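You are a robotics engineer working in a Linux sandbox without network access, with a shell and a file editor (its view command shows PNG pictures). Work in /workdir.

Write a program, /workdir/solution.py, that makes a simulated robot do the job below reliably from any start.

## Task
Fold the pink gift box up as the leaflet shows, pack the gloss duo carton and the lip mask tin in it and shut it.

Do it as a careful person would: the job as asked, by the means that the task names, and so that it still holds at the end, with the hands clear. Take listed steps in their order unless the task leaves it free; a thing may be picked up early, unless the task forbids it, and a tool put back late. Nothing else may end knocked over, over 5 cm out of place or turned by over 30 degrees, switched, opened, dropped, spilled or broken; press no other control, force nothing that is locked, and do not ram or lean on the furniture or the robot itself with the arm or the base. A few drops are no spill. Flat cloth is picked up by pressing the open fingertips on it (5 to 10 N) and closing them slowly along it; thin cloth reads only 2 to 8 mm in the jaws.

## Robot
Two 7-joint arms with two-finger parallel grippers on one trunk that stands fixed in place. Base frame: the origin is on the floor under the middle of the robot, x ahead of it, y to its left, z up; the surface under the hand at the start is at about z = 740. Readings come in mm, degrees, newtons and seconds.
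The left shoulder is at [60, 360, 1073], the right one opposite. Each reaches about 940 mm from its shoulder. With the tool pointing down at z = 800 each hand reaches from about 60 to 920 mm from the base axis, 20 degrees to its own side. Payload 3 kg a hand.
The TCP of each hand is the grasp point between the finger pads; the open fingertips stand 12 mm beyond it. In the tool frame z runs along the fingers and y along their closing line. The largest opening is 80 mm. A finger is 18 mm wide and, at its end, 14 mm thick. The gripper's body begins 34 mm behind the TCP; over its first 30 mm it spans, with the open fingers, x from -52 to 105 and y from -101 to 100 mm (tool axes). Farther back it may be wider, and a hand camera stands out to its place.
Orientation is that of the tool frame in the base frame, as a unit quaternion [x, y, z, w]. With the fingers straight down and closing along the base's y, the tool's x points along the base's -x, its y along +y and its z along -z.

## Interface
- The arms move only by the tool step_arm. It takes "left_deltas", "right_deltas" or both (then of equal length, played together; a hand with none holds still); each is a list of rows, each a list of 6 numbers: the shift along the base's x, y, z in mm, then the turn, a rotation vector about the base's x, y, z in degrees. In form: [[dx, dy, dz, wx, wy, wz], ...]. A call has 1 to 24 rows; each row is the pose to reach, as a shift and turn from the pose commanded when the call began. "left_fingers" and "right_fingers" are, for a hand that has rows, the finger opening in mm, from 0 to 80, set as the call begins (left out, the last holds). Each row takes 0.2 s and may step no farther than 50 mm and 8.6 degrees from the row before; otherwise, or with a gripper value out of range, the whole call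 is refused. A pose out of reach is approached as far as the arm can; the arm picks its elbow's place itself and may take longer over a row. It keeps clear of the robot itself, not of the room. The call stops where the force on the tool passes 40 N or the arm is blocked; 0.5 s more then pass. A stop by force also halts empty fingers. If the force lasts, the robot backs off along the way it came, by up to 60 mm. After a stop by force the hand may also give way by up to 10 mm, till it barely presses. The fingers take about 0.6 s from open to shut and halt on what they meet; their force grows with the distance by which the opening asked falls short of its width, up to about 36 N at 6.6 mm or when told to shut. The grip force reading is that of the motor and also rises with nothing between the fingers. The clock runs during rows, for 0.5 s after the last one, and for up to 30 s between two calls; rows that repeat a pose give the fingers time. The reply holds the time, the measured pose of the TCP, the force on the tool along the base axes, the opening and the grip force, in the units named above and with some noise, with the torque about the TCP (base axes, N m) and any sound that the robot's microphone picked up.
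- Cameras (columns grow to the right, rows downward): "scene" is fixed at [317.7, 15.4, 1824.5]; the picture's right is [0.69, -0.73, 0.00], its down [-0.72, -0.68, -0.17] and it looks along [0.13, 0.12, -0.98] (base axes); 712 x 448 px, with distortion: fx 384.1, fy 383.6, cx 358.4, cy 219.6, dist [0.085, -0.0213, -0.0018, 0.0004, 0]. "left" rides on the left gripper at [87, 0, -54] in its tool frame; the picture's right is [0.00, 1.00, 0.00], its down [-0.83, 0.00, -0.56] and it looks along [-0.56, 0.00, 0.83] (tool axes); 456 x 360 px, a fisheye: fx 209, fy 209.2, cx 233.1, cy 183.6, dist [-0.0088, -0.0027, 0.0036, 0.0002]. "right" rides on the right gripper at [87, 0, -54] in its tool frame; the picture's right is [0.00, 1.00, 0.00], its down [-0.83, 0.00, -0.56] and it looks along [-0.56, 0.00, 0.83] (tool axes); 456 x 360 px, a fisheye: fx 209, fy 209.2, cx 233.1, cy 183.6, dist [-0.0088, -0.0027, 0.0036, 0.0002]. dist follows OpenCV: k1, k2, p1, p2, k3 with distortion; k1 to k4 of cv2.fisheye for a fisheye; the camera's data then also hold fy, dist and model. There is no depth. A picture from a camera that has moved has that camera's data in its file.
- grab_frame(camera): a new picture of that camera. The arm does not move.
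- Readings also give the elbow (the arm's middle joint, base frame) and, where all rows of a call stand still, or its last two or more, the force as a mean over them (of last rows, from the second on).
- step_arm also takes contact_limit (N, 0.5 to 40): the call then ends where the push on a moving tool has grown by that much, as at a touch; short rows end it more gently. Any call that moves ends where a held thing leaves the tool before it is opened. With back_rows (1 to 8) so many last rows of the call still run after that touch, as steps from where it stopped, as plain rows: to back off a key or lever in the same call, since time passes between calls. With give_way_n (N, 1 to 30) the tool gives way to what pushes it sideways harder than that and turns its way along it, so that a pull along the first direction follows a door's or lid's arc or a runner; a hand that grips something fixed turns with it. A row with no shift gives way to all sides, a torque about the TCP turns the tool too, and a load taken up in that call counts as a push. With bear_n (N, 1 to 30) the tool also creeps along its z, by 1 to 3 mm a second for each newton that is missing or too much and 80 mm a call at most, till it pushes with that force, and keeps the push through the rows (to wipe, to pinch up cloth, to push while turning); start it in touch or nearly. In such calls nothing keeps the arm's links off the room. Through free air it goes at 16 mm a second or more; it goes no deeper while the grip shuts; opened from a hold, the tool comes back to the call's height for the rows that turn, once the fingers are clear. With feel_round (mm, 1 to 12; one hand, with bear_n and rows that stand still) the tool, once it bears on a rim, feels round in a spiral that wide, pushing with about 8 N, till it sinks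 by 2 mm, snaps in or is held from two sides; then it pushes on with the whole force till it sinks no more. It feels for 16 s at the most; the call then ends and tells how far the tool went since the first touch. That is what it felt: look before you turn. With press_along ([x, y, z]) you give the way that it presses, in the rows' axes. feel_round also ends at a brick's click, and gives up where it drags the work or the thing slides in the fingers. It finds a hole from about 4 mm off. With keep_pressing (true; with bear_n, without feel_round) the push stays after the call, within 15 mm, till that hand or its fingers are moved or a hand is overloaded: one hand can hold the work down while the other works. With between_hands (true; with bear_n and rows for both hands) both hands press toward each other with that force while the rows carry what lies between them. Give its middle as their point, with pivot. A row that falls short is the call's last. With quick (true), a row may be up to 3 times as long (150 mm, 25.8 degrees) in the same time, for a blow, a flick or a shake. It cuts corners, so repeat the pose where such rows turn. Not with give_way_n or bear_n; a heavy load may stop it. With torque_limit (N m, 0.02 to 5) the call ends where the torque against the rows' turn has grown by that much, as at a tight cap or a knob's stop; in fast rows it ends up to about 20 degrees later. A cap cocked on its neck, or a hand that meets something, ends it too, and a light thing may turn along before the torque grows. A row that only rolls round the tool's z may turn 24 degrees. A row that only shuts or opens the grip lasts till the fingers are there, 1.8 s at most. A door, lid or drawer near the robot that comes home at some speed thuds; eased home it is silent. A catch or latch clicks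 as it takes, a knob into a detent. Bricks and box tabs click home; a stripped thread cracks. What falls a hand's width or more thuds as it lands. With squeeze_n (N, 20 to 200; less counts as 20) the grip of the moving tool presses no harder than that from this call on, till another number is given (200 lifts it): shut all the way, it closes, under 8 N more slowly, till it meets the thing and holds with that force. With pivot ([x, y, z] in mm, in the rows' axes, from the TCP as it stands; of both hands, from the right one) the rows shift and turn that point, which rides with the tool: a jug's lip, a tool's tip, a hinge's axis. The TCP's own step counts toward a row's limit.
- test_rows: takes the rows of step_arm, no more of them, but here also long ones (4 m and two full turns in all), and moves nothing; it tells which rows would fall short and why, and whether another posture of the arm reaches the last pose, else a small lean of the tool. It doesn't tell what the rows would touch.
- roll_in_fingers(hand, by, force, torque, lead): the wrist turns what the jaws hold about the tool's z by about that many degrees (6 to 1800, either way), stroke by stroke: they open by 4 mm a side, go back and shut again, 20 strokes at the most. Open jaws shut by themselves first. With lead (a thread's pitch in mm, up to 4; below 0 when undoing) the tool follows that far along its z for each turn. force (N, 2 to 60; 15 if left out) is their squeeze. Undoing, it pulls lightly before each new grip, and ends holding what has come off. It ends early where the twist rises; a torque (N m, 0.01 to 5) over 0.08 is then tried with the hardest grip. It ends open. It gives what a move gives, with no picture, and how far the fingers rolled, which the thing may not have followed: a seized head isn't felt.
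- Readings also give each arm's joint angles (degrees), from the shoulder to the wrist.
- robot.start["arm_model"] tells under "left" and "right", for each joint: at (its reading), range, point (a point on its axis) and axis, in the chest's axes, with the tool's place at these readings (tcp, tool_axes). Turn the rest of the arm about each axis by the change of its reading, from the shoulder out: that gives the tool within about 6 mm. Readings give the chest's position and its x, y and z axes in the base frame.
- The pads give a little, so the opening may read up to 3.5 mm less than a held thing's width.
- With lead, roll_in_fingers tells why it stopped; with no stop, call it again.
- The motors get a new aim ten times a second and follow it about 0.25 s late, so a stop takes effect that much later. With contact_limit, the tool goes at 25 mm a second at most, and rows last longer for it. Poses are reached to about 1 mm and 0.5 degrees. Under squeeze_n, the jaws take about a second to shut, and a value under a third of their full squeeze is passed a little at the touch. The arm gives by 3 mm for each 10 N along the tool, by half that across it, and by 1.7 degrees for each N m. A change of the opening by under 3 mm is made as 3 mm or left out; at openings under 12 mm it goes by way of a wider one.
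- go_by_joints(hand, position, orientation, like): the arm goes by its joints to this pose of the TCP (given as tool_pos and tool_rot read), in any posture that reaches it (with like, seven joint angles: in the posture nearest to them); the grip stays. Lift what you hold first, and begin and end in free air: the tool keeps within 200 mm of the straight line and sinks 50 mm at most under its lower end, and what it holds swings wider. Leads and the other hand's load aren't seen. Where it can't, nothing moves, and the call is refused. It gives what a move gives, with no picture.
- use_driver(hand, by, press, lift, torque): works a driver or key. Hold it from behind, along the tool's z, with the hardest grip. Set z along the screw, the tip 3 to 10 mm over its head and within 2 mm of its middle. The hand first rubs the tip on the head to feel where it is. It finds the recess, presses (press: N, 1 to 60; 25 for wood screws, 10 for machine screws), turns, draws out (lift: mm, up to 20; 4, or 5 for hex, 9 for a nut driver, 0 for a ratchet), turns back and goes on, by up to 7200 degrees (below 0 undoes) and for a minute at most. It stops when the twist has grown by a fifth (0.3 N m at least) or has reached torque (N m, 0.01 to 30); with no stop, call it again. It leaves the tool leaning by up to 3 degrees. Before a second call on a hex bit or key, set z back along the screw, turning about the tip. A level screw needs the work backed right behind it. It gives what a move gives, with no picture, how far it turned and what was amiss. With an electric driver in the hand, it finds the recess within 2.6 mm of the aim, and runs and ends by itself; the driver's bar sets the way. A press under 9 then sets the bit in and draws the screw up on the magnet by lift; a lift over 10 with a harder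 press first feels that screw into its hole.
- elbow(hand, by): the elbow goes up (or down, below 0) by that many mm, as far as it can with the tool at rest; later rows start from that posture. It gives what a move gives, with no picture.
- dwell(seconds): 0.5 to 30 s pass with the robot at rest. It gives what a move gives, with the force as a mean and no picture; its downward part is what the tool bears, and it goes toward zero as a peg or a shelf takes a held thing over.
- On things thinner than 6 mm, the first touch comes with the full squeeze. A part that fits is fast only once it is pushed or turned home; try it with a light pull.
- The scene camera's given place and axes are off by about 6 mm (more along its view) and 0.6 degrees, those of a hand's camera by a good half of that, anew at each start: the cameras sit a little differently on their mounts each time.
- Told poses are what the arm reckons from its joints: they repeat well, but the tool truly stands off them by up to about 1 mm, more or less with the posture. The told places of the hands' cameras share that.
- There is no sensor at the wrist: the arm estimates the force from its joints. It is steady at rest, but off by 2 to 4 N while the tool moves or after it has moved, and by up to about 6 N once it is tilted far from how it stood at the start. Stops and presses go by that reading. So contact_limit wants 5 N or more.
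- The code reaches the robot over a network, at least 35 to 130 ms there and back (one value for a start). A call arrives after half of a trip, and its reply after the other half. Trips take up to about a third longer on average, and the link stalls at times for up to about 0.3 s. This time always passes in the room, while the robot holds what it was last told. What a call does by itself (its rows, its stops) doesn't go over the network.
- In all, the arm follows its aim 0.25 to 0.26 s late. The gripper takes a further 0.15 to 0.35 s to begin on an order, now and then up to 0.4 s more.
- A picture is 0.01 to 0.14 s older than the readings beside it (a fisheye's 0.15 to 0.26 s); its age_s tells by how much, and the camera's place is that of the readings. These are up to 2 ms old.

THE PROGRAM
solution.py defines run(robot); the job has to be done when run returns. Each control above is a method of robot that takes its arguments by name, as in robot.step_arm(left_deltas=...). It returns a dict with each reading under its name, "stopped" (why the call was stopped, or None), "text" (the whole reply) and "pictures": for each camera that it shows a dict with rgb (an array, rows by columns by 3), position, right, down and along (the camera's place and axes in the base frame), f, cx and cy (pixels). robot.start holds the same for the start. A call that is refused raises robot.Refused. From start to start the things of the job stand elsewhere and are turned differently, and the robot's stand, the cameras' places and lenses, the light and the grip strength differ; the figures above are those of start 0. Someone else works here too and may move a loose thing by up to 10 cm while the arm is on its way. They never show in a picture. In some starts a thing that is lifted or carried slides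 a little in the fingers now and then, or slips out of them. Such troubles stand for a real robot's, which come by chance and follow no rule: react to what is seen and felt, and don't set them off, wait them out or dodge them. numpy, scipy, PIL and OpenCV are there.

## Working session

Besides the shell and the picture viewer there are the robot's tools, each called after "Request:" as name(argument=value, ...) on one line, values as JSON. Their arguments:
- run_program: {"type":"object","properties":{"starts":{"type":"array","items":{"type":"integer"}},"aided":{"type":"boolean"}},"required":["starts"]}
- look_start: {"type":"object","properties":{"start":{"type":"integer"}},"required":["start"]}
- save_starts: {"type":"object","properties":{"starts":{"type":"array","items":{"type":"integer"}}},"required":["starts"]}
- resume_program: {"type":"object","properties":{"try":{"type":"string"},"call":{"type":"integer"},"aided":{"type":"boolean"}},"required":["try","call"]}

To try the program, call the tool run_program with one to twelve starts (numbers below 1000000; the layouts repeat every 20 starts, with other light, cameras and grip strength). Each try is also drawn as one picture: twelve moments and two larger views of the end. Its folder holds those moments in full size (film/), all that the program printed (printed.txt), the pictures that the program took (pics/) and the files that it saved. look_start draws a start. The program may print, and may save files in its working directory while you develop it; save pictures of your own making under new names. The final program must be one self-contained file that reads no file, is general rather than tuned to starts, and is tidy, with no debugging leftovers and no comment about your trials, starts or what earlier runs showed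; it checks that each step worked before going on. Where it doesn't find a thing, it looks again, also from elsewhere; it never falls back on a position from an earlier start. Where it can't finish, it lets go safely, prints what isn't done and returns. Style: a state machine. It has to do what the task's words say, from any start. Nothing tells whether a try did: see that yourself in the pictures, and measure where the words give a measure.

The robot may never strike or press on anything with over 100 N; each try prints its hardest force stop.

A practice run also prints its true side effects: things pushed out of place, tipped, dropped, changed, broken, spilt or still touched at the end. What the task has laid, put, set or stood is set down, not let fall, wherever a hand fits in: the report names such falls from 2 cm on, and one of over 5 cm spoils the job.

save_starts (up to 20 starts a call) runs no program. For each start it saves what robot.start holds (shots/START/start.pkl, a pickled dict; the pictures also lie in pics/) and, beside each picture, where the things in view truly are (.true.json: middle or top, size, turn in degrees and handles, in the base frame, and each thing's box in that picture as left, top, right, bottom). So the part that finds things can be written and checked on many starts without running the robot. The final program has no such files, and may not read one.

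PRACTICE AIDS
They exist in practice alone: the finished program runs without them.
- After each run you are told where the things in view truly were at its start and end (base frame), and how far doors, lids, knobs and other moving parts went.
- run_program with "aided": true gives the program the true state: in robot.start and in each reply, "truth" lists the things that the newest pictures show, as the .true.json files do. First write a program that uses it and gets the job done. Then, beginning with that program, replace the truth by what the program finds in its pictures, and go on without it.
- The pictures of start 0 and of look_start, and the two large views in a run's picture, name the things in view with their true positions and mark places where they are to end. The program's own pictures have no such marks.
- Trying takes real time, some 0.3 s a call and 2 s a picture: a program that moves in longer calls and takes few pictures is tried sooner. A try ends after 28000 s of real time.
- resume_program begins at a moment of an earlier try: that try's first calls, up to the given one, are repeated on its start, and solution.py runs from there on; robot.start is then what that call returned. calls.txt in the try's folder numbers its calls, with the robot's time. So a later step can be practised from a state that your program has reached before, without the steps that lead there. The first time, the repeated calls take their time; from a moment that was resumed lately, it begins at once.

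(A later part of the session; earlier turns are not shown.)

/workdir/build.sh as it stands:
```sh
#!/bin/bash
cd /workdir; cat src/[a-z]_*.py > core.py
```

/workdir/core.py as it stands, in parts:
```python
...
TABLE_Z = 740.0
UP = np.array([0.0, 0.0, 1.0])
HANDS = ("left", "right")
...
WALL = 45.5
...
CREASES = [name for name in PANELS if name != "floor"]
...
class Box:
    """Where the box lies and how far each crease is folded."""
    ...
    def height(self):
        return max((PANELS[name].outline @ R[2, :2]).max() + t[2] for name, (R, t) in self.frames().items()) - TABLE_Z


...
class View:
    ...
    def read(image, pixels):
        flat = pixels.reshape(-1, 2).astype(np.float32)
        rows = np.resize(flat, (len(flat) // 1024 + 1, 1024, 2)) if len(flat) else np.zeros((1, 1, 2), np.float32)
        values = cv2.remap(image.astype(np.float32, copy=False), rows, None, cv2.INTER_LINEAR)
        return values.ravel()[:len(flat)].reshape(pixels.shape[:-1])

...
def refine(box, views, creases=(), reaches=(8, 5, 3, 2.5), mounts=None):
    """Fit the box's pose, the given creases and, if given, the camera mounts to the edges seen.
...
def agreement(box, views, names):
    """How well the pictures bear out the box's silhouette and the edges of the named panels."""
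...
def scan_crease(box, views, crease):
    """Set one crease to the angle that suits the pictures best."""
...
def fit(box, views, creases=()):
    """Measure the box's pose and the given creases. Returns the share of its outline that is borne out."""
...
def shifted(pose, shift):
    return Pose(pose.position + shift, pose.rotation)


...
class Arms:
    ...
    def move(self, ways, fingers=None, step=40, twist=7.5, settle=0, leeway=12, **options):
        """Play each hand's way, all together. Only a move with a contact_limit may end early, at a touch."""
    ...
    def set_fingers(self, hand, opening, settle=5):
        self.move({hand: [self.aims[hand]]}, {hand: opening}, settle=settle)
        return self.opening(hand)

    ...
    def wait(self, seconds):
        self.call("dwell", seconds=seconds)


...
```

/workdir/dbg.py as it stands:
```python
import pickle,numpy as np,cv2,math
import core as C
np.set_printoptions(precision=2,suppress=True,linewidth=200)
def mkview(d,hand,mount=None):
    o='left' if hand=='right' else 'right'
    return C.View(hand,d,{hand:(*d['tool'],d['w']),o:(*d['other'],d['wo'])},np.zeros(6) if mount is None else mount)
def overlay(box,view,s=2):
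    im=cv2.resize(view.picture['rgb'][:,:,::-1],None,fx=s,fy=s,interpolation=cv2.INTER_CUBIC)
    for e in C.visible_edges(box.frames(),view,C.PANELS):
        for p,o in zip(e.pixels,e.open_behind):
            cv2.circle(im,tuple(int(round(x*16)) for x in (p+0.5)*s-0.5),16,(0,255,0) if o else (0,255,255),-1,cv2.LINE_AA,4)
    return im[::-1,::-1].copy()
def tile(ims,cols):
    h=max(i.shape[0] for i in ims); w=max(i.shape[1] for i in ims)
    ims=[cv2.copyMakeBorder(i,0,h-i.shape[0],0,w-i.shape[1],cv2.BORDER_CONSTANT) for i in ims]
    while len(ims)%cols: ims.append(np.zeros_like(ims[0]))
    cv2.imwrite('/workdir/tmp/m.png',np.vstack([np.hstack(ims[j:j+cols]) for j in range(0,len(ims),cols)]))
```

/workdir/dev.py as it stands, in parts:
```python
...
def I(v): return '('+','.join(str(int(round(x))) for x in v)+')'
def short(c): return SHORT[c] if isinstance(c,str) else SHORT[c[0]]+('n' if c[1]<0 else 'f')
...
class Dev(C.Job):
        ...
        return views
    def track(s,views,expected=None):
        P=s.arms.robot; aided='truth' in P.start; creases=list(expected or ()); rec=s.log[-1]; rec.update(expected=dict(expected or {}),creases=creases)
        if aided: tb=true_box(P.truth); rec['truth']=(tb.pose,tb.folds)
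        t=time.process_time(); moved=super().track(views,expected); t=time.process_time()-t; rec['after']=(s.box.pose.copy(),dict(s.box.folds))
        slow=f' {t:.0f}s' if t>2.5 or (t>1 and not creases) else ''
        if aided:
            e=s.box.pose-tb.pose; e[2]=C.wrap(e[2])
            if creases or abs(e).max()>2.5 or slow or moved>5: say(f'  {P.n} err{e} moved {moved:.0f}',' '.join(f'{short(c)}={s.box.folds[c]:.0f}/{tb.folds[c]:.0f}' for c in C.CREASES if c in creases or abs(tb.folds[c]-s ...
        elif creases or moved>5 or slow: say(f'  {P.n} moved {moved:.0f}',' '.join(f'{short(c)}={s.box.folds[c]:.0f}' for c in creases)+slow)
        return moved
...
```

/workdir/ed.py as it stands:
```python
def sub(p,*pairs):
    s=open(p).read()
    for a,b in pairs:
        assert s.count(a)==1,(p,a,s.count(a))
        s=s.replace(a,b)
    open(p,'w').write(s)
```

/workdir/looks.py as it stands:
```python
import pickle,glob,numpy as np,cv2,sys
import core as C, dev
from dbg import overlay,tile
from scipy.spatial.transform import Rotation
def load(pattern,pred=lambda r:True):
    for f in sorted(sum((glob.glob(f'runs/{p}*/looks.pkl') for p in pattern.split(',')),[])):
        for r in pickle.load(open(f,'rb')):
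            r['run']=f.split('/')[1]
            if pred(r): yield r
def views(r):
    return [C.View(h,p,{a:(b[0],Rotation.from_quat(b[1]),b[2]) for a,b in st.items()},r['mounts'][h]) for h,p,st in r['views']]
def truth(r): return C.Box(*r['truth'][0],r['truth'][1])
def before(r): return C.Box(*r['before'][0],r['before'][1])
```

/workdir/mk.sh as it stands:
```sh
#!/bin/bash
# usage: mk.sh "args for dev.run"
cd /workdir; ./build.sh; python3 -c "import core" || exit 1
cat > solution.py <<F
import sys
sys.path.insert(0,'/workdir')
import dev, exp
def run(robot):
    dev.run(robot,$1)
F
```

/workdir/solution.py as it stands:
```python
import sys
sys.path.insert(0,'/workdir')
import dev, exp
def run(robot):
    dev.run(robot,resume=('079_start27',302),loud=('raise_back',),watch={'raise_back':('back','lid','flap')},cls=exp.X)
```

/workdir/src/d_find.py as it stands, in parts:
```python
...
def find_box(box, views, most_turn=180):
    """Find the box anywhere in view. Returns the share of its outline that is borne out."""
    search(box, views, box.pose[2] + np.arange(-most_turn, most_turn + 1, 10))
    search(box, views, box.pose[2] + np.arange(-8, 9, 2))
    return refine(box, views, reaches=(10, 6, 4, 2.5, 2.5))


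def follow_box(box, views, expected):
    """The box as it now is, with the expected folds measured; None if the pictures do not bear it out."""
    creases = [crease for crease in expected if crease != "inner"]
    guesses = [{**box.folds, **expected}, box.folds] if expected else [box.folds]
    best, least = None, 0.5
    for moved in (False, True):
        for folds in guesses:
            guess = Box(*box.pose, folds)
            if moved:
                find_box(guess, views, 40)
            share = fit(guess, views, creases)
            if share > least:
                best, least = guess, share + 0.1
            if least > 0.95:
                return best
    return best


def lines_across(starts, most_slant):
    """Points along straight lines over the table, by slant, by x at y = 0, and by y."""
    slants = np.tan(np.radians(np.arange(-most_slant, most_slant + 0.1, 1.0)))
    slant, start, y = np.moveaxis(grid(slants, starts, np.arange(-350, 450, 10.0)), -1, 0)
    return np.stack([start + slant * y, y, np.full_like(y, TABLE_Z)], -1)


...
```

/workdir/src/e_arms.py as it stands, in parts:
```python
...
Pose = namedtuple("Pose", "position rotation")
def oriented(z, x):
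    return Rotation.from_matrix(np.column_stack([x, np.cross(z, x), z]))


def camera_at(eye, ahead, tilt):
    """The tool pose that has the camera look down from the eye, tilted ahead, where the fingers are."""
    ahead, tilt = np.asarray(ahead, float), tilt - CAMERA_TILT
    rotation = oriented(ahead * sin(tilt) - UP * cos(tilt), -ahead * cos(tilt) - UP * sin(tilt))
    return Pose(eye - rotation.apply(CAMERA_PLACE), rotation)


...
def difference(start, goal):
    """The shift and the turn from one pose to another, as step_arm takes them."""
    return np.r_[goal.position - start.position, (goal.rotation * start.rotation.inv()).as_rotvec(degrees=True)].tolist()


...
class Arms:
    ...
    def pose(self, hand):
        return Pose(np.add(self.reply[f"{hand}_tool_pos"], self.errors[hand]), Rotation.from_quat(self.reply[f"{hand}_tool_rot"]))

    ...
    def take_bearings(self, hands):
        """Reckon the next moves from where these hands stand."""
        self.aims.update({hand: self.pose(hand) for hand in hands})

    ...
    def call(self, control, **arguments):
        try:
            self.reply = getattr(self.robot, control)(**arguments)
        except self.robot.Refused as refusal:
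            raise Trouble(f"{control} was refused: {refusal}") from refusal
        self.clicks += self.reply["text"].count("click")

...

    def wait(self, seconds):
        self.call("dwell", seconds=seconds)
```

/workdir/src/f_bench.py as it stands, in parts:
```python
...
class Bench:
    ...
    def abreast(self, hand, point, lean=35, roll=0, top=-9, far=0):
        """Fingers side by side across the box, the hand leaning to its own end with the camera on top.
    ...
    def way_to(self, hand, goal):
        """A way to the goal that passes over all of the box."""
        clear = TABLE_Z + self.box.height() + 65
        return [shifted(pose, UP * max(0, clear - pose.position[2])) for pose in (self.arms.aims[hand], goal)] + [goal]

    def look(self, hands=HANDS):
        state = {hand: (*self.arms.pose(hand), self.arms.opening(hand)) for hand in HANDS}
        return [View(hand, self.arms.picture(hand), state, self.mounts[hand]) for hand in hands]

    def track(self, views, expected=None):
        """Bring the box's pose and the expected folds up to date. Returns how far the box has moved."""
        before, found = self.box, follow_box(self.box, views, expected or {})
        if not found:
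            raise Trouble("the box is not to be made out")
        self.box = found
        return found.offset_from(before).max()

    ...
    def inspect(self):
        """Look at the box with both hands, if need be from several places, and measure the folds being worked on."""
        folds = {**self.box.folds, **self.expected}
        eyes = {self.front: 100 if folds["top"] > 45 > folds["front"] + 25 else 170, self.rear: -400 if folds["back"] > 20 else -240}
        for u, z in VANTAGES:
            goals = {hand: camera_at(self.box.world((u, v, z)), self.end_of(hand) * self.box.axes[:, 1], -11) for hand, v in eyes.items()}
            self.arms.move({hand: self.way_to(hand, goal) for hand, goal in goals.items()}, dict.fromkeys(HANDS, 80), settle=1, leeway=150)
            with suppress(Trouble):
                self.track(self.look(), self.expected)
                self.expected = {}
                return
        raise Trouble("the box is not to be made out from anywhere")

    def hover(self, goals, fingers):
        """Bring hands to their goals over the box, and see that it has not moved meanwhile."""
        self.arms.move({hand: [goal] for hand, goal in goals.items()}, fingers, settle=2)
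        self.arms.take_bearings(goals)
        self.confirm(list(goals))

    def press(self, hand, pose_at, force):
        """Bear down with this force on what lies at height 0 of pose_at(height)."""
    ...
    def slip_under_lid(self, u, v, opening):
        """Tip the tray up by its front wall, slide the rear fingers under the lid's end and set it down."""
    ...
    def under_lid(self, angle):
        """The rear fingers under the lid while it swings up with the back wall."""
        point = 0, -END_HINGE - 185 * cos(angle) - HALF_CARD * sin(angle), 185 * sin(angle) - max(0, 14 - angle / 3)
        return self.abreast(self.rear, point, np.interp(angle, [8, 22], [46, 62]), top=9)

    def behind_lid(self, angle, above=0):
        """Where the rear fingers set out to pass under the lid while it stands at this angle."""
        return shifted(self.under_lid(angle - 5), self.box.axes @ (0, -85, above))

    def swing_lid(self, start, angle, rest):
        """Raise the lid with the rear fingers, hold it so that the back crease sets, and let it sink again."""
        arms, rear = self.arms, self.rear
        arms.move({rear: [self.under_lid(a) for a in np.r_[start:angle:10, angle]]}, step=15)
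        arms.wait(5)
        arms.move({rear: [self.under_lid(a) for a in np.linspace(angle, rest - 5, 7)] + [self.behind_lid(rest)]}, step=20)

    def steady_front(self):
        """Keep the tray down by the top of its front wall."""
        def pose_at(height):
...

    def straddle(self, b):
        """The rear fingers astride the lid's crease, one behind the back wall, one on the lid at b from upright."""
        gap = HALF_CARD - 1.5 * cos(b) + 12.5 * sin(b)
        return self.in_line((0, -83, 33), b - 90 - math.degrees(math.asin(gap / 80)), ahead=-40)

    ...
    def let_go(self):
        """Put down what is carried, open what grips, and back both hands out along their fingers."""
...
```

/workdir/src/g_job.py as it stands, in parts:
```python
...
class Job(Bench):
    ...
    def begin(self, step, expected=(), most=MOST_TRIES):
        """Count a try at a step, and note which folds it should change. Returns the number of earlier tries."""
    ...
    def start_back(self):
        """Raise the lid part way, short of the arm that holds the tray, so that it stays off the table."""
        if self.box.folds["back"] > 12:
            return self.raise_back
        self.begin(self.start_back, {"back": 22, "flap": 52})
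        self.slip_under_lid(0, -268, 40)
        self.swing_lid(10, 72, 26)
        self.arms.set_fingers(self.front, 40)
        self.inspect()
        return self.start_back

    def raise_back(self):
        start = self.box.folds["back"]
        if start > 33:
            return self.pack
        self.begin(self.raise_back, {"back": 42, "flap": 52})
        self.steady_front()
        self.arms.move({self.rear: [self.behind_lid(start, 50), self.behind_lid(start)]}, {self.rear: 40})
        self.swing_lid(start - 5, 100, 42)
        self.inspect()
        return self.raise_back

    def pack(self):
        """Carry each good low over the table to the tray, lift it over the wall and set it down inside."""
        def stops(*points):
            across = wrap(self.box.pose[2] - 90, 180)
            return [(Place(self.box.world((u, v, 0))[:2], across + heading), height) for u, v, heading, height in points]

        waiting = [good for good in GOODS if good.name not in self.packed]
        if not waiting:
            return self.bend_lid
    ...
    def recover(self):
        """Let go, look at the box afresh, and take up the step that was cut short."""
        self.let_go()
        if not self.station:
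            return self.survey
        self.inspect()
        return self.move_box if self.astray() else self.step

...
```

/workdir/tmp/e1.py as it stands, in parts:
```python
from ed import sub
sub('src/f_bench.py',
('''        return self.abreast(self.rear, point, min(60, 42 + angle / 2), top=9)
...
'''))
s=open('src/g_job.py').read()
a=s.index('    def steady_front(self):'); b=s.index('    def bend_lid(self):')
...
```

Request:
resume_program(try="079_start27", call=302, aided=true)

```text
start 27: the program ran to its end; ended at 589 s after 70 calls; force stops 0; side effects: gift box roll is still touched; picture: runs/081_start27/film.png
truly, at the start (base frame, mm): pink gift box middle [613.0, -3.0, 741.0], turned -13.0 degrees; gloss duo carton middle [491.0, 360.0, 749.0], turned -19.0 degrees; pink gift box inside top [613.0, -1.0, 743.0], turned -13.0 degrees; lip mask tin middle [583.0, -324.0, 749.0], turned -105.0 degrees; pink gift box inner wall middle [578.0, -155.0, 741.0], turned to 0.0 degrees (shut 90.0, open 0.0); pink gift box lid middle [658.0, 195.0, 741.0], turned to 0.0 degrees (shut 90.0, open 0.0); pink gift box left lid wing middle [558.0, 221.0, 741.0], turned to 0.0 degrees (shut 90.0, open 0.0); pink gift box right front ear middle [700.0, -133.0, 741.0], turned to -0.0 degrees (shut 90.0, open 0.0); pink gift box wall top middle [583.0, -130.0, 741.0], turned to -0.0 degrees (shut 90.0, open 0.0); pink gift box front wall middle [589.0, -105.0, 741.0], turned to -0.0 degrees (shut 90.0, open 0.0); pink gift box back wall middle [636.0, 99.0, 741.0], turned to -0.0 degrees (shut 90.0, open 0.0); pink gift box lid flap middle [680.0, 287.0, 741.0], turned to 0.0 degrees (shut 90.0, open 0.0); pink gift box left back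 ear middle [525.0, 124.0, 741.0], turned to 0.0 degrees (shut 90.0, open 0.0); pink gift box right lid wing middle [761.0, 175.0, 741.0], turned to 0.0 degrees (shut 90.0, open 0.0); pink gift box right side middle [724.0, -29.0, 741.0], turned to 0.0 degrees (shut 90.0, open 0.0); pink gift box left front ear middle [478.0, -81.0, 741.0], turned to -0.0 degrees (shut 90.0, open 0.0)
truly, at the end (base frame, mm): pink gift box middle [576.0, -167.0, 741.0], turned 0.0 degrees; gloss duo carton middle [491.0, 360.0, 749.0], turned -19.0 degrees; pink gift box inside top [576.0, -165.0, 743.0], turned 0.0 degrees; pink gift box wall top middle [577.0, -245.0, 786.0], turned to 95.1 degrees (shut 90.0, open 0.0); pink gift box inner wall middle [577.0, -242.0, 764.0], turned to 84.0 degrees (shut 90.0, open 0.0); pink gift box front wall middle [577.0, -249.0, 764.0], turned to 89.4 degrees (shut 90.0, open 0.0); pink gift box lid flap middle [576.0, -55.0, 940.0], turned to 52.2 degrees (shut 90.0, open 0.0); pink gift box lid middle [576.0, -49.0, 852.0], turned to 35.4 degrees (shut 90.0, open 0.0); pink gift box right side middle [668.0, -166.0, 764.0], turned to 89.8 degrees (shut 90.0, open 0.0); pink gift box left side middle [485.0, -168.0, 764.0], turned to 89.8 degrees (shut 90.0, open 0.0); pink gift box left lid wing middle [489.0, -66.0, 856.0], turned to 91.3 degrees (shut 90.0, open 0.0); pink gift box right lid wing middle [661.0, -65.0, 856.0], turned to 95.4 degrees (shut 90.0, open 0.0); pink gift box right back ear middle [642.0, -87.0, 764.0], turned to 86.6 degrees (shut 90.0, open 0.0); pink gift box left back ear middle [510.0, -88.0, 764.0], turned to 86.6 degrees (shut 90.0, open 0.0); pink gift box back wall middle [576.0, -71.0, 759.0], turned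 to 49.3 degrees (shut 90.0, open 0.0); gift box leaflet middle [922.0, 88.0, 873.0], turned -108.0 degrees
truly, parts that move: pink gift box inner wall turns from 90 (shut) to 0 (open) degrees: 0 at the start, 0 to 91.9 on the way, 84 at the end; pink gift box lid turns from 90 (shut) to 0 (open) degrees: 0 at the start, -0.2 to 65.9 on the way, 35.4 at the end; pink gift box left lid wing turns from 90 (shut) to 0 (open) degrees: 0 at the start, 0 to 91.3 on the way, 91.3 at the end; pink gift box right front ear turns from 90 (shut) to 0 (open) degrees: -0 at the start, -0 to 89.6 on the way, 89.6 at the end; pink gift box wall top turns from 90 (shut) to 0 (open) degrees: -0 at the start, -0 to 95.1 on the way, 95.1 at the end; pink gift box front wall turns from 90 (shut) to 0 (open) degrees: -0 at the start, -0 to 89.6 on the way, 89.4 at the end; pink gift box back wall turns from 90 (shut) to 0 (open) degrees: -0 at the start, -0 to 90.6 on the way, 49.3 at the end; pink gift box lid flap turns from 90 (shut) to 0 (open) degrees: 0 at the start, 0 to 52.3 on the way, 52.2 at the end
[302] t=549 raise_back (576,-166,-89)
     303 F (1,103,134) (-2,0,2) w60 g0 L (29,-411,152) (-3,2,-1) w80 g0 B=27 L=-0 P=52 (0,1) t0
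     306 F (1,67,94) (-1,-1,1) w60 g0 B=27 L=-0 P=52 (0,1) t0
     310 F (0,66,59) (0,1,3) w60 g0 B=27 L=-0 P=52 (0,2) t0
     313 F (0,65,55) (-4,3,18) w60 g0 B=27 L=-0 P=52 (0,2) t0
     316 F (0,65,55) (-4,2,24) w60 g0 B=27 L=-0 P=52 (0,2) t0
     319 L (0,-342,55) (-2,-1,1) w40 g0 B=27 L=-0 P=52 (0,2) t0
     322 L (-1,-257,55) (-2,-2,-1) w40 g0 B=27 L=-0 P=52 (0,2) t0
     325 L (-1,-243,86) (-3,1,-1) w40 g0 B=31 L=-0 P=52 (0,2) t0
     328 L (-1,-224,116) (-2,0,0) w40 g0 B=40 L=2 P=52 (0,2) t0
     331 L (0,-200,138) (-3,2,0) w40 g0 B=48 L=4 P=52 (0,2) t0
     334 F (1,66,55) (-4,3,24) w60 g0 L (-1,-173,155) (-2,-3,-3) w40 g0 B=56 L=6 P=52 (0,2) t1
     337 L (0,-144,168) (-3,-1,-2) w40 g0 B=64 L=8 P=52 (0,2) t1
     340 L (-1,-113,175) (-4,-1,0) w40 g0 B=74 L=8 P=52 (0,2) t1
     343 L (0,-81,178) (-2,-1,-3) w40 g0 B=85 L=8 P=52 (0,2) t0
     346 L (0,-58,174) (-4,-2,-1) w40 g0 B=90 L=11 P=52 (0,2) t0
     349 L (0,-38,169) (-2,-1,-1) w40 g0 B=91 L=20 P=52 (0,2) t0
     352 L (-1,-18,160) (-1,-1,0) w40 g0 B=91 L=29 P=52 (0,2) t1
     355 L (0,0,148) (-2,-3,0) w40 g1 B=91 L=38 P=52 (0,2) t0
     358 L (0,15,134) (-4,-3,-1) w40 g0 B=91 L=47 P=52 (0,2) t0
     361 L (0,27,119) (-2,-1,-2) w40 g0 B=90 L=57 P=52 (0,2) t0
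     364 L (1,36,102) (-1,-1,1) w40 g0 B=91 L=66 P=52 (0,2) t0
     367 B=91 L=66 P=52 (0,2) t0
     370 L (0,-161,204) (-2,-2,-1) w40 g0 B=49 L=35 P=52 (0,2) t0
```

```bash
cd /workdir && cat > tmp/e2.py <<'E'
from ed import sub
s=open('src/g_job.py').read()
a=s.index('    def raise_back(self):'); b=s.index('    def pack(self):')
s=s[:a]+s[b:]
open('src/g_job.py','w').write(s)
sub('src/g_job.py',
('''            return self.raise_back
        self.begin(self.start_back, {"back": 22, "flap": 52})
        self.slip_under_lid(0, -268, 40)
        self.swing_lid(10, 72, 26)
        self.arms.set_fingers(self.front, 40)
''','''            return self.pack
        self.begin(self.start_back, {"back": 26, "flap": 52})
        arms, rear = self.arms, self.rear
        self.slip_under_lid(0, -268, 40)
        arms.move({rear: [self.under_lid(a) for a in np.linspace(10, 72, 8)]}, step=15)
        arms.wait(5)
        arms.move({rear: [self.under_lid(a) for a in np.linspace(72, 21, 7)] + [self.behind_lid(21)]}, step=20)
        arms.set_fingers(self.front, 40)
'''),
('''        arms, rear = self.arms, self.rear
        self.steady_front()
        arms.move({rear: [self.behind_lid(35)]}, {rear: 40})
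        arms.move({rear: [self.under_lid(a) for a in range(30, 96, 8)]''','''        arms, rear, start = self.arms, self.rear, self.box.folds["back"] - 5
        self.steady_front()
        arms.move({rear: [self.behind_lid(start, 50), self.behind_lid(start)]}, {rear: 40})
        arms.move({rear: [self.under_lid(a) for a in np.linspace(start, 94, 10)]'''))
s=open('src/f_bench.py').read()
a=s.index('    def behind_lid('); b=s.index('    def straddle(self')
s=s[:a]+'''    def behind_lid(self, angle, above=0):
        return shifted(self.under_lid(angle), self.box.axes @ (0, -85, above))

    def steady_front(self):
        """Keep the tray down with the fingers laid nearly flat across the top of its front wall."""
        def pose_at(height):
            return self.abreast(self.front, (0, 68, WALL - 0.5 + height), 82)

        self.arms.move({self.front: [self.abreast(self.front, (0, 110, 130), 30)]}, {self.front: 60})
        self.hover({self.front: pose_at(40)}, {self.front: 60})
        self.press(self.front, pose_at, 22)

'''+s[b:]
open('src/f_bench.py','w').write(s)
E
PYTHONPATH=. python3 tmp/e2.py && ./build.sh && cat > tmp/t7.py <<'E'
import sys; sys.path.insert(0,'/workdir')
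from looks import *
import time
for r in load('079_start22,077_start22',lambda r:'truth' in r and r['creases'] and r['state'] in('raise_back','shut_lid','recover','bend_lid')):
    vs=views(r); t=truth(r); a=C.Box(*r['after'][0],r['after'][1]) if 'after' in r else None
    f=lambda b:' '.join(f'{b.folds[c]:.0f}' for c in('back','lid','flap'))
    t0=time.time(); ag=C.agreement(t,vs,['back','lid','flap']+C.WINGS); t0=time.time()-t0
    print(r['run'],r['n'],r['state'],'true',f(t),f'{C.refine(truth(r),vs):.2f} {ag:.0f}','est',a and (f(a),round(C.refine(C.Box(*a.pose,a.folds),vs),2),round(C.agreement(a,vs,['back','lid','flap']+C.WINGS))),f'{t0:.3f}')
E
python3 tmp/t7.py
```

```text
077_start22 326 raise_back true 26 -0 52 0.96 1989 est ('26 0 50', 0.96, 1992) 0.180
077_start22 340 raise_back true 26 -0 51 0.96 1990 est ('26 0 50', 0.96, 2003) 0.162
077_start22 354 raise_back true 26 -0 52 0.96 1996 est ('26 0 50', 0.96, 2000) 0.166
077_start22 368 raise_back true 42 0 52 0.98 1609 est ('42 0 54', 0.98, 1611) 0.200
077_start22 439 bend_lid true 90 35 51 0.72 832 est ('51 34 54', 0.99, 1100) 0.177
077_start22 463 recover true 86 83 91 0.98 1321 est ('88 81 31', 0.97, 1321) 0.164
077_start22 489 recover true 74 51 -17 0.77 1131 est ('55 48 31', 0.95, 1395) 0.165
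077_start22 524 shut_lid true 74 54 -21 0.74 987 est ('39 74 85', 0.95, 1139) 0.152
077_start22 549 shut_lid true 74 54 -21 0.75 965 est ('40 74 85', 0.95, 1125) 0.213
077_start22 574 shut_lid true 74 55 -21 0.75 975 est ('40 74 85', 0.95, 1134) 0.175
079_start22 318 raise_back true 26 -0 50 0.95 1986 est ('26 0 48', 0.95, 2002) 0.161
079_start22 345 raise_back true 26 -0 50 0.95 1996 est ('26 0 49', 0.87, 2001) 0.162
079_start22 374 raise_back true 26 -0 50 0.97 1978 est ('26 0 48', 0.9, 1978) 0.198
079_start22 401 raise_back true 28 21 50 0.97 1886 est ('42 0 52', 0.64, 1844) 0.161
```

```bash
cd /workdir && cat > tmp/t8.py <<'E'
import sys; sys.path.insert(0,'/workdir')
from looks import *
from collections import defaultdict
D=defaultdict(list)
for r in load('079,078,077_start21',lambda r:'after' in r):
    vs=views(r); a=C.Box(*r['after'][0],r['after'][1])
    D[r['state'],len(vs),bool(r['creases'])].append(round(C.refine(a,vs,reaches=(3,2.5)),2))
for k,v in D.items(): print(k,sorted(v)[:6],np.median(v))
E
time python3 tmp/t8.py; python3 - <<'E'
import pickle,glob,numpy as np,sys
sys.path.insert(0,'/workdir')
import dev
for f in sorted(glob.glob('/workdir/runs/079*/joints.pkl')):
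    J=pickle.load(open(f,'rb'))
    for h in('left','right'):
        q=np.array([j[2] for j in J if j[1]==h]); print(f.split('/')[-2],h[0],dev.I(q.min(0)),dev.I(q.max(0)))
E
```

```text
('clear_goods', 2, False) [1.0, 1.0, 1.0, 1.0, 1.0, 1.0] 1.0
('move_box', 2, False) [0.71, 0.92, 0.96, 0.97, 0.97, 0.97] 1.0
('start_sides', 2, False) [0.99, 1.0, 1.0, 1.0, 1.0, 1.0] 1.0
('start_sides', 2, True) [1.0, 1.0, 1.0, 1.0, 1.0, 1.0] 1.0
('fold_sides', 1, False) [0.48, 0.51, 0.57, 0.69, 0.99, 1.0] 1.0
('fold_sides', 2, True) [0.88, 0.89, 0.89, 0.9, 0.91, 0.91] 0.91
('fold_back_ears', 1, False) [0.86, 0.86, 0.86, 0.87, 0.87, 0.88] 0.895
('fold_back_ears', 2, True) [0.93, 0.94, 0.94, 0.94, 0.94, 0.95] 0.94
('fold_front_ears', 1, False) [0.83, 0.85, 0.85, 0.86, 0.87, 0.88] 0.915
('fold_front_ears', 2, True) [0.98, 1.0, 1.0, 1.0, 1.0, 1.0] 1.0
('start_roll', 1, False) [0.93, 0.93, 0.94, 0.95, 0.96, 0.96] 0.96
('start_roll', 2, True) [0.99, 1.0, 1.0, 1.0, 1.0, 1.0] 1.0
('crease_roll', 1, False) [0.93, 0.93, 0.93, 0.94, 0.94, 0.94] 0.96
('crease_roll', 2, True) [0.95, 0.96, 0.96, 0.96, 0.96, 0.96] 0.96
('raise_front', 1, False) [0.88, 0.92, 0.92, 0.93, 0.94, 0.94] 0.96
('raise_front', 2, True) [0.92, 0.92, 0.92, 0.92, 0.92, 0.92] 0.92
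('lock_front', 1, False) [0.93, 0.93, 0.94, 0.94, 0.94, 0.94] 0.95
('lock_front', 2, True) [0.91, 0.99, 0.99, 0.99, 0.99, 0.99] 0.99
('move_box', 1, False) [0.7, 0.95, 0.95, 0.96, 0.97, 0.98] 1.0
('start_wings', 2, False) [0.83, 0.84, 0.86, 0.93, 0.94, 0.94] 0.94
('start_wings', 2, True) [0.96, 0.97, 0.98, 0.98, 0.99, 0.99] 0.99
('fold_wings', 1, False) [0.68, 0.7, 0.74, 0.82, 0.88, 0.93] 0.955
('fold_wings', 2, True) [0.96, 0.96, 0.97, 0.98, 0.98, 0.98] 0.98
('fold_flap', 1, False) [0.69, 0.96, 0.99, 0.99, 0.99, 0.99] 0.99
('fold_flap', 2, True) [0.8, 0.85, 0.91, 0.92, 0.93, 0.95] 0.98
('start_back', 1, False) [0.8, 0.97, 1.0, 1.0, 1.0, 1.0] 1.0
('start_back', 2, True) [0.95, 0.96, 0.98, 0.98, 0.98, 0.98] 0.98
('raise_back', 1, False) [0.89, 0.94, 0.94, 0.94, 0.95, 0.96] 0.98
('raise_back', 2, True) [0.64, 0.86, 0.87, 0.88, 0.9, 0.9] 0.955
('pack', 1, False) [0.83, 0.93, 0.95, 0.96, 0.96, 0.96] 0.965
('pack', 2, False) [0.88, 0.88, 0.95, 0.95, 0.95, 0.96] 0.96
('bend_lid', 1, False) [0.86, 0.91, 0.95, 0.96, 0.97, 0.97] 0.965
('bend_lid', 2, True) [0.9, 0.98, 0.98, 0.98, 0.98, 0.98] 0.98
('shut_lid', 1, False) [0.83, 0.89, 0.89, 0.96, 0.99, 0.99] 0.975
('shut_lid', 2, True) [0.9, 0.94, 0.95, 0.96, 0.96, 0.96] 0.96
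('recover', 2, False) [0.68, 0.68, 0.7, 0.71, 0.71, 0.96] 0.97
079_start20 l (-38,-18,-28,101,-31,4,-82) (53,48,47,148,88,86,82)
079_start20 r (-14,-17,-18,75,-14,4,-7) (48,54,32,155,137,86,91)
079_start22 l (-40,-99,-124,98,-78,6,-209) (122,45,47,152,102,86,80)
079_start22 r (-31,-17,-6,94,-7,6,-12) (39,51,46,154,143,85,89)
079_start25 l (-21,-18,-39,106,-24,6,-91) (61,45,34,158,102,93,78)
079_start25 r (-36,-17,-26,82,-41,-1,-15) (51,50,55,166,145,86,87)
079_start27 l (-24,-18,-15,70,-29,4,-29) (45,59,39,156,134,86,90)
079_start27 r (-27,-17,-40,101,-25,8,-48) (50,47,38,147,96,101,88)
079_start29 l (-23,-19,-33,101,-25,11,-81) (53,47,34,150,94,86,81)
079_start29 r (-9,-17,-23,76,-8,7,-12) (50,54,27,156,133,86,88)
079_start30 l (-26,-19,-36,105,-26,10,-91) (54,45,36,152,98,92,78)
079_start30 r (-13,-17,-24,80,-11,6,-13) (50,52,32,158,139,85,88)
real	0m51.099s
user	0m46.217s
sys	0m0.599s
```

```bash
cd /workdir && cat > tmp/t9.py <<'E'
import sys; sys.path.insert(0,'/workdir')
from looks import *
ims=[]
for r in load('079,078,077_start21',lambda r:'after' in r and r['state'] in('fold_sides','fold_wings','fold_flap') and len(r['views'])==1):
    vs=views(r); a=C.Box(*r['after'][0],r['after'][1]); s=C.refine(C.Box(*a.pose,a.folds),vs,reaches=(3,2.5))
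    if s<0.72:
        t=truth(r); print(r['run'],r['n'],r['state'],round(s,2),a.pose-t.pose,[(dev.short(c),round(a.folds[c]),round(t.folds[c])) for c in C.CREASES if abs(a.folds[c]-t.folds[c])>2.5],round(C.refine(t,vs,reaches=(3,2.5)),2))
        ims.append(overlay(a,vs[0],1.5))
tile(ims[:4],2)
E
python3 tmp/t9.py
```

```text
077_start21 71 fold_sides 0.57 [-0.21  7.96 -1.71] [('sf', 18, 21)] 1.0
077_start21 238 fold_wings 0.7 [ 0.75 -0.87  0.1 ] [('wf', 20, 23)] 0.99
078_start24 59 fold_sides 0.48 [ 0.22 -0.42  0.15] [('sn', 13, 16), ('sf', 15, 20)] 1.0
078_start24 255 fold_flap 0.69 [ 0.08 -0.6   0.44] [('wf', 111, 96)] 0.97
078_start26 78 fold_sides 0.69 [ -0.07 -10.99   1.8 ] [('sf', 18, 21)] 0.99
078_start26 250 fold_wings 0.68 [2.13 1.85 0.99] [('ben', 91, 85), ('wf', 19, 24)] 0.97
079_start22 71 fold_sides 0.51 [-0.03 -1.18  0.03] [('sf', 16, 18)] 1.0
```

View /workdir/tmp/m.png

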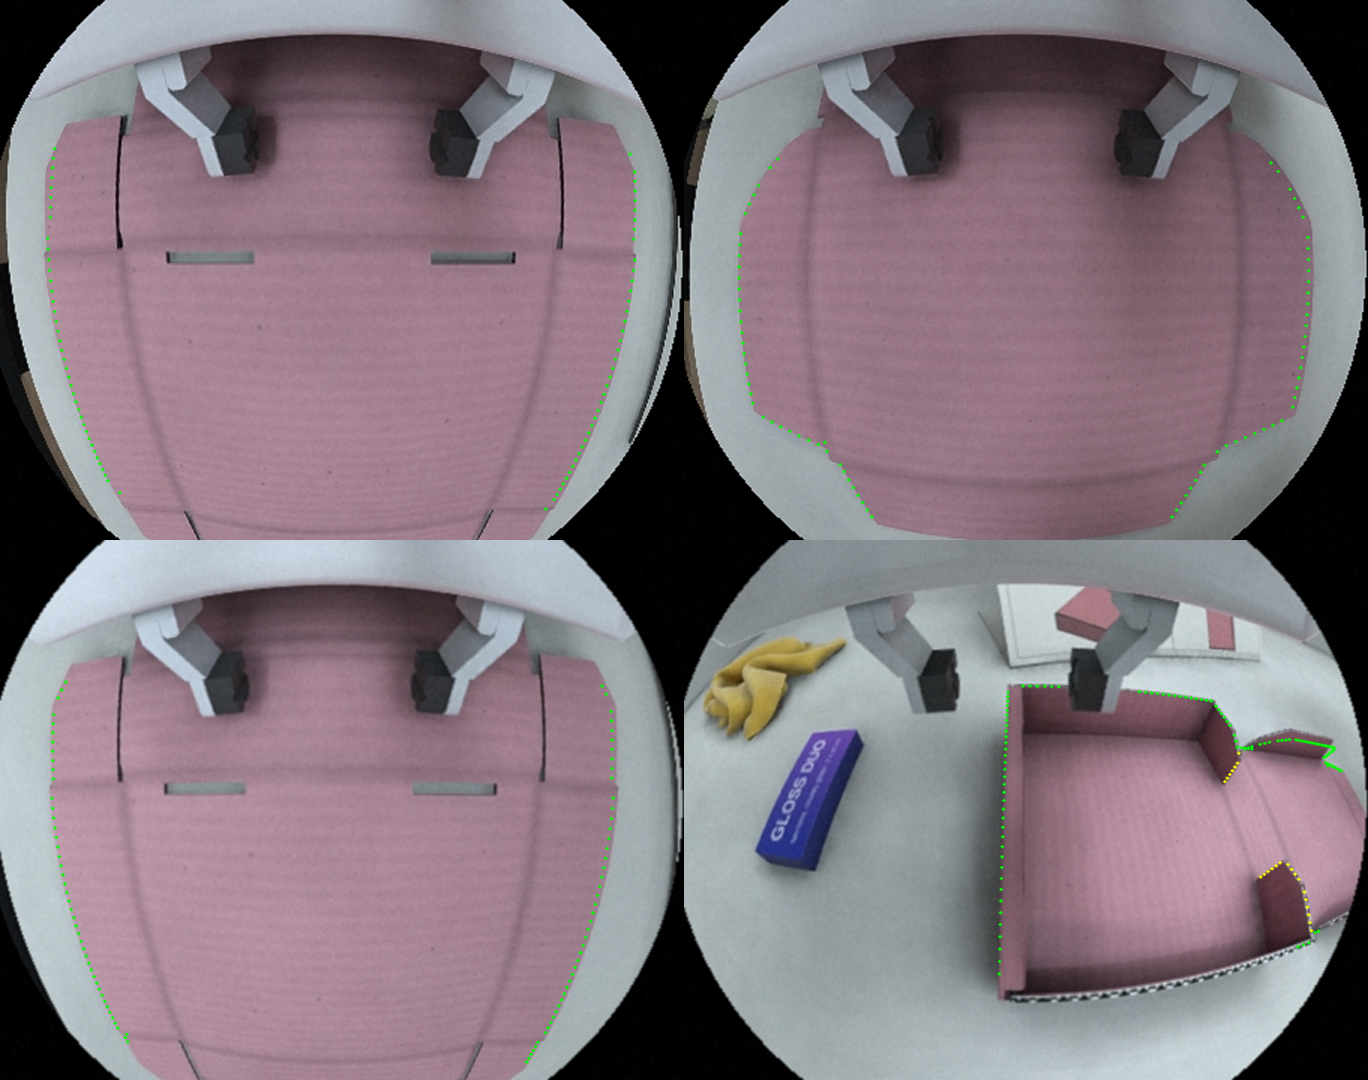

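```bash
cd /workdir && cat > tmp/t9.py <<'E'
import sys; sys.path.insert(0,'/workdir')
from looks import *
for r in load('079,078,077_start21',lambda r:'after' in r and r['state'] in('fold_sides','fold_wings') and len(r['views'])==1):
    vs=views(r); b=before(r); s0=C.refine(before(r),vs); s=C.fit(b,vs)
    t=truth(r)
    if s0<0.9: print(r['run'],r['n'],r['state'],round(s0,2),round(s,2),b.pose-t.pose,[(dev.short(c),round(b.folds[c]),round(t.folds[c])) for c in C.CREASES if abs(b.folds[c]-t.folds[c])>1.5])
E
python3 tmp/t9.py; python3 - <<'E'
import pickle
s=pickle.load(open('/workdir/shots/0/start.pkl','rb'))
print(s.keys()); print(s['arm_model'].keys(), s['arm_model']['left'].keys() if isinstance(s['arm_model']['left'],dict) else '')
print(str(s['arm_model']['left'])[:600])
E
```

```text
077_start21 71 fold_sides 0.49 1.0 [-0.78 -0.29  0.37] [('sf', 23, 21)]
077_start21 238 fold_wings 0.7 1.0 [ 1.01 -0.44  0.23] [('T', 83, 81), ('I', 96, 98), ('ben', 83, 85), ('wn', 18, 15), ('wf', 26, 23)]
078_start24 59 fold_sides 0.51 1.0 [ 0.38 -0.24  0.03] []
078_start24 236 fold_wings 0.74 1.0 [ 0.97  0.13 -0.47] [('T', 83, 81), ('I', 96, 98), ('wn', 17, 15)]
078_start26 78 fold_sides 0.58 0.99 [-0.68  0.46 -0.27] [('sf', 24, 21)]
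078_start26 245 fold_wings 0.79 1.0 [0.72 1.3  0.41] [('ben', 91, 85), ('wn', 23, 17), ('wf', 26, 24)]
078_start26 250 fold_wings 0.7 1.0 [2.59 1.19 0.7 ] [('ben', 91, 85), ('wn', 22, 17), ('wf', 26, 24)]
079_start20 73 fold_sides 0.56 1.0 [-0.52 -0.71 -0.03] []
079_start20 256 fold_wings 0.77 1.0 [-0.69 -1.75  0.14] [('T', 83, 81), ('I', 96, 98), ('ben', 84, 85), ('wn', 23, 15), ('sf', 90, 89)]
079_start22 71 fold_sides 0.88 0.88 [-0.03 -1.18  0.03] [('sf', 16, 18)]
079_start22 234 fold_wings 0.77 0.98 [ 0.92 -0.97  0.4 ] [('T', 83, 81), ('I', 96, 98), ('ben', 83, 84), ('wn', 23, 15), ('wf', 26, 24)]
079_start25 83 fold_sides 0.54 1.0 [ 1.39 -1.09 -0.47] [('sn', 19, 16)]
079_start25 253 fold_wings 0.71 1.0 [ 0.64 -0.67  0.32] [('wn', 21, 16), ('wf', 26, 23)]
079_start27 67 fold_sides 0.53 0.99 [ -0.7    1.19 360.49] [('sf', 23, 19)]
079_start27 232 fold_wings 0.77 0.98 [1.6  1.94 0.23] [('wn', 21, 15), ('bef', 90, 84), ('wf', 27, 24)]
079_start29 71 fold_sides 0.52 1.0 [ 1.62  0.1  -0.2 ] [('sn', 20, 17), ('sf', 19, 21)]
079_start29 237 fold_wings 0.77 0.99 [ 0.88 -0.92 -0.43] [('wn', 23, 15), ('wf', 27, 26)]
079_start29 243 fold_wings 0.88 0.88 [ 0.28 -0.46 -0.34] [('wn', 23, 15), ('wf', 27, 26)]
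079_start30 72 fold_sides 0.69 1.0 [ 1.51 -0.23 -0.01] [('sn', 19, 17)]
079_start30 236 fold_wings 0.72 0.99 [ 1.04 -0.33  0.46] [('ben', 90, 85), ('wn', 22, 16), ('wf', 26, 24)]
dict_keys(['stopped', 'text', 'clock', 'left_tool_pos', 'left_tool_rot', 'left_force', 'left_moment', 'left_gripper_width', 'left_grasp_force', 'left_joint angles', 'left_elbow', 'right_tool_pos', 'right_tool_rot', 'right_force', 'right_moment', 'right_gripper_width', 'right_grasp_force', 'right_joint angles', 'right_elbow', 'chest position', 'chest axes', 'pictures', 'arm_model'])
dict_keys(['left', 'right']) dict_keys(['at', 'range', 'point', 'axis', 'slides', 'tcp', 'tool_axes'])
{'at': [-2.13, -3.67, -0.11, 123.2, -0.01, 60.5, -2.25], 'range': [[-164.0, 164.0], [-99.0, 99.0], [-164.0, 164.0], [6.0, 174.0], [-164.0, 164.0], [-33.0, 179.0], [-209.0, 119.0]], 'point': [[60.0, 360.0, 0.0], [60.0, 360.0, 0.0], [39.8, 359.2, 315.4], [122.0, 362.5, 320.6], [496.5, 377.1, 203.2], [496.5, 377.1, 203.2], [584.4, 380.6, 96.2]], 'axis': [[0.0, 0.0, -1.0], [-0.0372, 0.9993, 0.0], [0.064, 0.0024, -0.9979], [-0.0392, 0.9992, -0.0001], [-0.8695, -0.034, 0.4927], [-0.0391, 0.9992, 0.0], [0.0003, 0.0, 1.0]], 'slides': [False, False, False, False, False, False, False], 'tcp': [584.4, 38
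```

```bash
cd /workdir && cat > tmp/e3.py <<'E'
from ed import sub
s=open('src/d_find.py').read()
a=s.index('def follow_box('); b=s.index('def lines_across(')
s=s[:a]+'''def guesses_at(box, views, expected, thorough):
    """Boxes to start a fit from, the likeliest first, each with the creases to measure."""
    for moved in (False, True):
        for folds in ({**box.folds, **expected}, box.folds) if expected else (box.folds,):
            guess = Box(*box.pose, folds)
            if moved:
                find_box(guess, views, 40)
            yield guess, [crease for crease in expected if crease != "inner"]
    if thorough:
        guess, creases = Box(*guess.pose, box.folds), [crease for crease in CREASES if crease != "inner"]
        for crease in creases[::-1]:
            scan_crease(guess, views, crease)
        yield guess, [crease for crease in creases if crease in expected or abs(guess.folds[crease] - box.folds[crease]) > 8]


def follow_box(box, views, expected, thorough):
    """The box as it now is, with the expected folds measured; None if the pictures do not bear it out."""
    best, least = None, 0.5
    for guess, creases in guesses_at(box, views, expected, thorough):
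        share = fit(guess, views, creases)
        if share > least:
            best, least = guess, share + 0.1
        if least > 0.95:
            break
    return best


'''+s[b:]
open('src/d_find.py','w').write(s)
sub('src/f_bench.py',
('''    def track(self, views, expected=None):''','''    def track(self, views, expected=None, thorough=False):'''),
('follow_box(self.box, views, expected or {})','follow_box(self.box, views, expected or {}, thorough)'),
('self.track(self.look(), self.expected)','self.track(self.look(), self.expected, thorough=True)'),
('''        """A way to the goal that passes over all of the box."""
        clear = TABLE_Z + self.box.height() + 65
        return [shifted(pose, UP * max(0, clear - pose.position[2])) for pose in (self.arms.aims[hand], goal)] + [goal]
''','''        """A way to the goal that passes over all of the box, and takes a wide turn by the middle of the wrist's range."""
        clear = TABLE_Z + self.box.height() + 65
        first, last = (shifted(pose, UP * max(0, clear - pose.position[2])) for pose in (self.arms.aims[hand], goal))
        is_wide = np.linalg.norm(difference(first, last)[3:]) > 130
        return [first] + [Pose((first.position + last.position) / 2, STRAIGHT_DOWN)] * int(is_wide) + [last, goal]
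'''))
sub('src/e_arms.py',
('''def camera_at(''','''STRAIGHT_DOWN = oriented(-UP, (-1, 0, 0))


def camera_at('''),
('''    def wait(self, seconds):''','''    def unwind(self, hand):
        """If the arm has run a joint to its end, lift the hand clear and bring it back to the posture it started in."""
        start, angles = self.robot.start, self.reply[f"{hand}_joint angles"]
        if abs(np.transpose(start["arm_model"][hand]["range"]) - angles).min() < 2:
            self.move({hand: [shifted(self.aims[hand], UP * max(0, TABLE_Z + 300 - self.aims[hand].position[2]))]}, leeway=150)
            self.call("go_by_joints", hand=hand, position=list(start[f"{hand}_tool_pos"]),
                      orientation=list(start[f"{hand}_tool_rot"]), like=list(start[f"{hand}_joint angles"]))
            self.take_bearings([hand])

    def wait(self, seconds):'''))
sub('src/g_job.py',
('''        self.let_go()
        if not self.station:''','''        self.let_go()
        for hand in HANDS:
            with suppress(Trouble):
                self.arms.unwind(hand)
        if not self.station:'''))
sub('dev.py',('def track(s,views,expected=None):','def track(s,views,expected=None,thorough=False):'),('super().track(views,expected)','super().track(views,expected,thorough)'))
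E
PYTHONPATH=. python3 tmp/e3.py && ./build.sh && cat > tmp/t7.py <<'E'
import sys; sys.path.insert(0,'/workdir')
from looks import *
import time
for r in load('079_start22,077_start22',lambda r:'truth' in r and len(r['views'])==2 and (r['run'][:3],r['n']) in(('079',401),('079',405),('079',318),('077',489),('077',524))):
    vs=views(r); t=truth(r); t0=time.time()
    a=C.follow_box(before(r),vs,r['expected'],True)
    f=lambda b:' '.join(f'{dev.short(c)}{b.folds[c]:.0f}' for c in C.CREASES)
    print(r['run'],r['n'],r['state'],f'{time.time()-t0:.0f}s\n true',f(t),'\n est ',f(a),round(C.refine(C.Box(*a.pose,a.folds),vs),2),a.pose-t.pose)
E
python3 tmp/t7.py
```

```text
077_start22 489 recover 12s
 true F89 T92 I88 B74 L51 P-17 sn89 fen90 ben88 wn88 sf89 fef90 bef86 wf92 
 est  F89 T83 I96 B55 L48 P31 sn90 fen90 ben84 wn90 sf89 fef90 bef84 wf95 0.95 [-0.73 -0.5   0.58]
077_start22 524 shut_lid 3s
 true F89 T92 I88 B74 L54 P-21 sn89 fen90 ben88 wn88 sf89 fef90 bef86 wf92 
 est  F89 T83 I96 B39 L74 P85 sn90 fen90 ben84 wn90 sf89 fef90 bef84 wf95 0.95 [-0.4  -0.39 -0.37]
079_start22 318 raise_back 7s
 true F89 T88 I92 B26 L-0 P50 sn89 fen90 ben85 wn93 sf89 fef90 bef85 wf96 
 est  F89 T83 I96 B26 L0 P48 sn89 fen90 ben83 wn93 sf90 fef90 bef84 wf96 0.95 [ 0.59 -0.03  0.24]
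079_start22 401 raise_back 15s
 true F89 T92 I88 B28 L21 P50 sn89 fen90 ben85 wn93 sf89 fef90 bef85 wf96 
 est  F83 T83 I96 B42 L0 P52 sn89 fen90 ben80 wn93 sf91 fef90 bef84 wf96 0.64 [ 1.53 -0.07  0.05]
079_start22 405 recover 7s
 true F89 T92 I88 B28 L21 P50 sn89 fen90 ben85 wn93 sf89 fef90 bef85 wf96 
 est  F86 T83 I96 B43 L0 P55 sn89 fen90 ben79 wn94 sf91 fef90 bef84 wf99 0.68 [ 1.39 -0.78 -0.03]
```

```bash
cd /workdir && cat > tmp/e4.py <<'E'
from ed import sub
sub('src/d_find.py',
('''    if thorough:
        guess, creases = Box(*guess.pose, box.folds), [crease for crease in CREASES if crease != "inner"]
        for crease in creases[::-1]:
            scan_crease(guess, views, crease)
        yield guess, [crease for crease in creases if crease in expected or abs(guess.folds[crease] - box.folds[crease]) > 8]
''','''    back, lid = guess.folds["back"], guess.folds["lid"]
    for bend in (20, -20, 40) if thorough and back > 8 else ():
        yield Box(*guess.pose, {**box.folds, "back": back - 0.7 * bend, "lid": lid + bend}), ["back", "lid", "flap"]
'''))
E
PYTHONPATH=. python3 tmp/e4.py && ./build.sh && python3 tmp/t7.py | grep -A2 ^079
```

```text
079_start22 318 raise_back 9s
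 true F89 T88 I92 B26 L-0 P50 sn89 fen90 ben85 wn93 sf89 fef90 bef85 wf96 
 est  F89 T83 I96 B26 L0 P48 sn89 fen90 ben83 wn93 sf90 fef90 bef84 wf96 0.95 [ 0.59 -0.03  0.24]
079_start22 401 raise_back 16s
 true F89 T92 I88 B28 L21 P50 sn89 fen90 ben85 wn93 sf89 fef90 bef85 wf96 
 est  F86 T83 I96 B14 L33 P55 sn89 fen90 ben80 wn93 sf90 fef90 bef83 wf96 0.8 [ 0.73 18.77  0.04]
079_start22 405 recover 4s
 true F89 T92 I88 B28 L21 P50 sn89 fen90 ben85 wn93 sf89 fef90 bef85 wf96 
 est  F83 T83 I96 B29 L20 P51 sn89 fen90 ben80 wn93 sf91 fef90 bef84 wf96 0.97 [ 1.21 -0.81 -0.28]
```

```bash
cd /workdir && cat > tmp/e5.py <<'E'
s=open('src/d_find.py').read()
a=s.index('def guesses_at('); b=s.index('def lines_across(')
s=s[:a]+'''def follow_box(box, views, expected, thorough):
    """The box as it now is, with the expected folds measured; None if the pictures do not bear it out."""
    def guesses():
        for moved in (False, True):
            for folds in ({**box.folds, **expected}, box.folds) if expected else (box.folds,):
                guess = Box(*box.pose, folds)
                if moved:
                    find_box(guess, views, 40)
                yield guess, [crease for crease in expected if crease != "inner"]
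        pose, folds = (best or box).pose, (best or box).folds
        for bend in (20, -20, 40) if thorough and folds["back"] > 8 else ():
            yield Box(*pose, {**folds, "back": folds["back"] - 0.7 * bend, "lid": folds["lid"] + bend}), ["back", "lid", "flap"]

    best, least = None, 0.5
    for candidate, creases in guesses():
        share = fit(candidate, views, creases)
        if share > least:
            best, least = candidate, share + 0.1
        if least > 0.95:
            break
    return best


'''+s[b:]
open('src/d_find.py','w').write(s)
E
PYTHONPATH=. python3 tmp/e5.py && ./mk.sh "echo=False" && python3 tmp/t7.py | grep -A2 ^079
```

```text
079_start22 318 raise_back 8s
 true F89 T88 I92 B26 L-0 P50 sn89 fen90 ben85 wn93 sf89 fef90 bef85 wf96 
 est  F89 T83 I96 B26 L0 P48 sn89 fen90 ben83 wn93 sf90 fef90 bef84 wf96 0.95 [ 0.59 -0.03  0.24]
079_start22 401 raise_back 11s
 true F89 T92 I88 B28 L21 P50 sn89 fen90 ben85 wn93 sf89 fef90 bef85 wf96 
 est  F83 T83 I96 B28 L21 P52 sn89 fen90 ben80 wn93 sf91 fef90 bef84 wf96 0.98 [ 1.3   0.05 -0.32]
079_start22 405 recover 4s
 true F89 T92 I88 B28 L21 P50 sn89 fen90 ben85 wn93 sf89 fef90 bef85 wf96 
 est  F86 T83 I96 B29 L20 P52 sn89 fen90 ben79 wn94 sf91 fef90 bef84 wf99 0.98 [ 1.1  -0.77 -0.3 ]
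```

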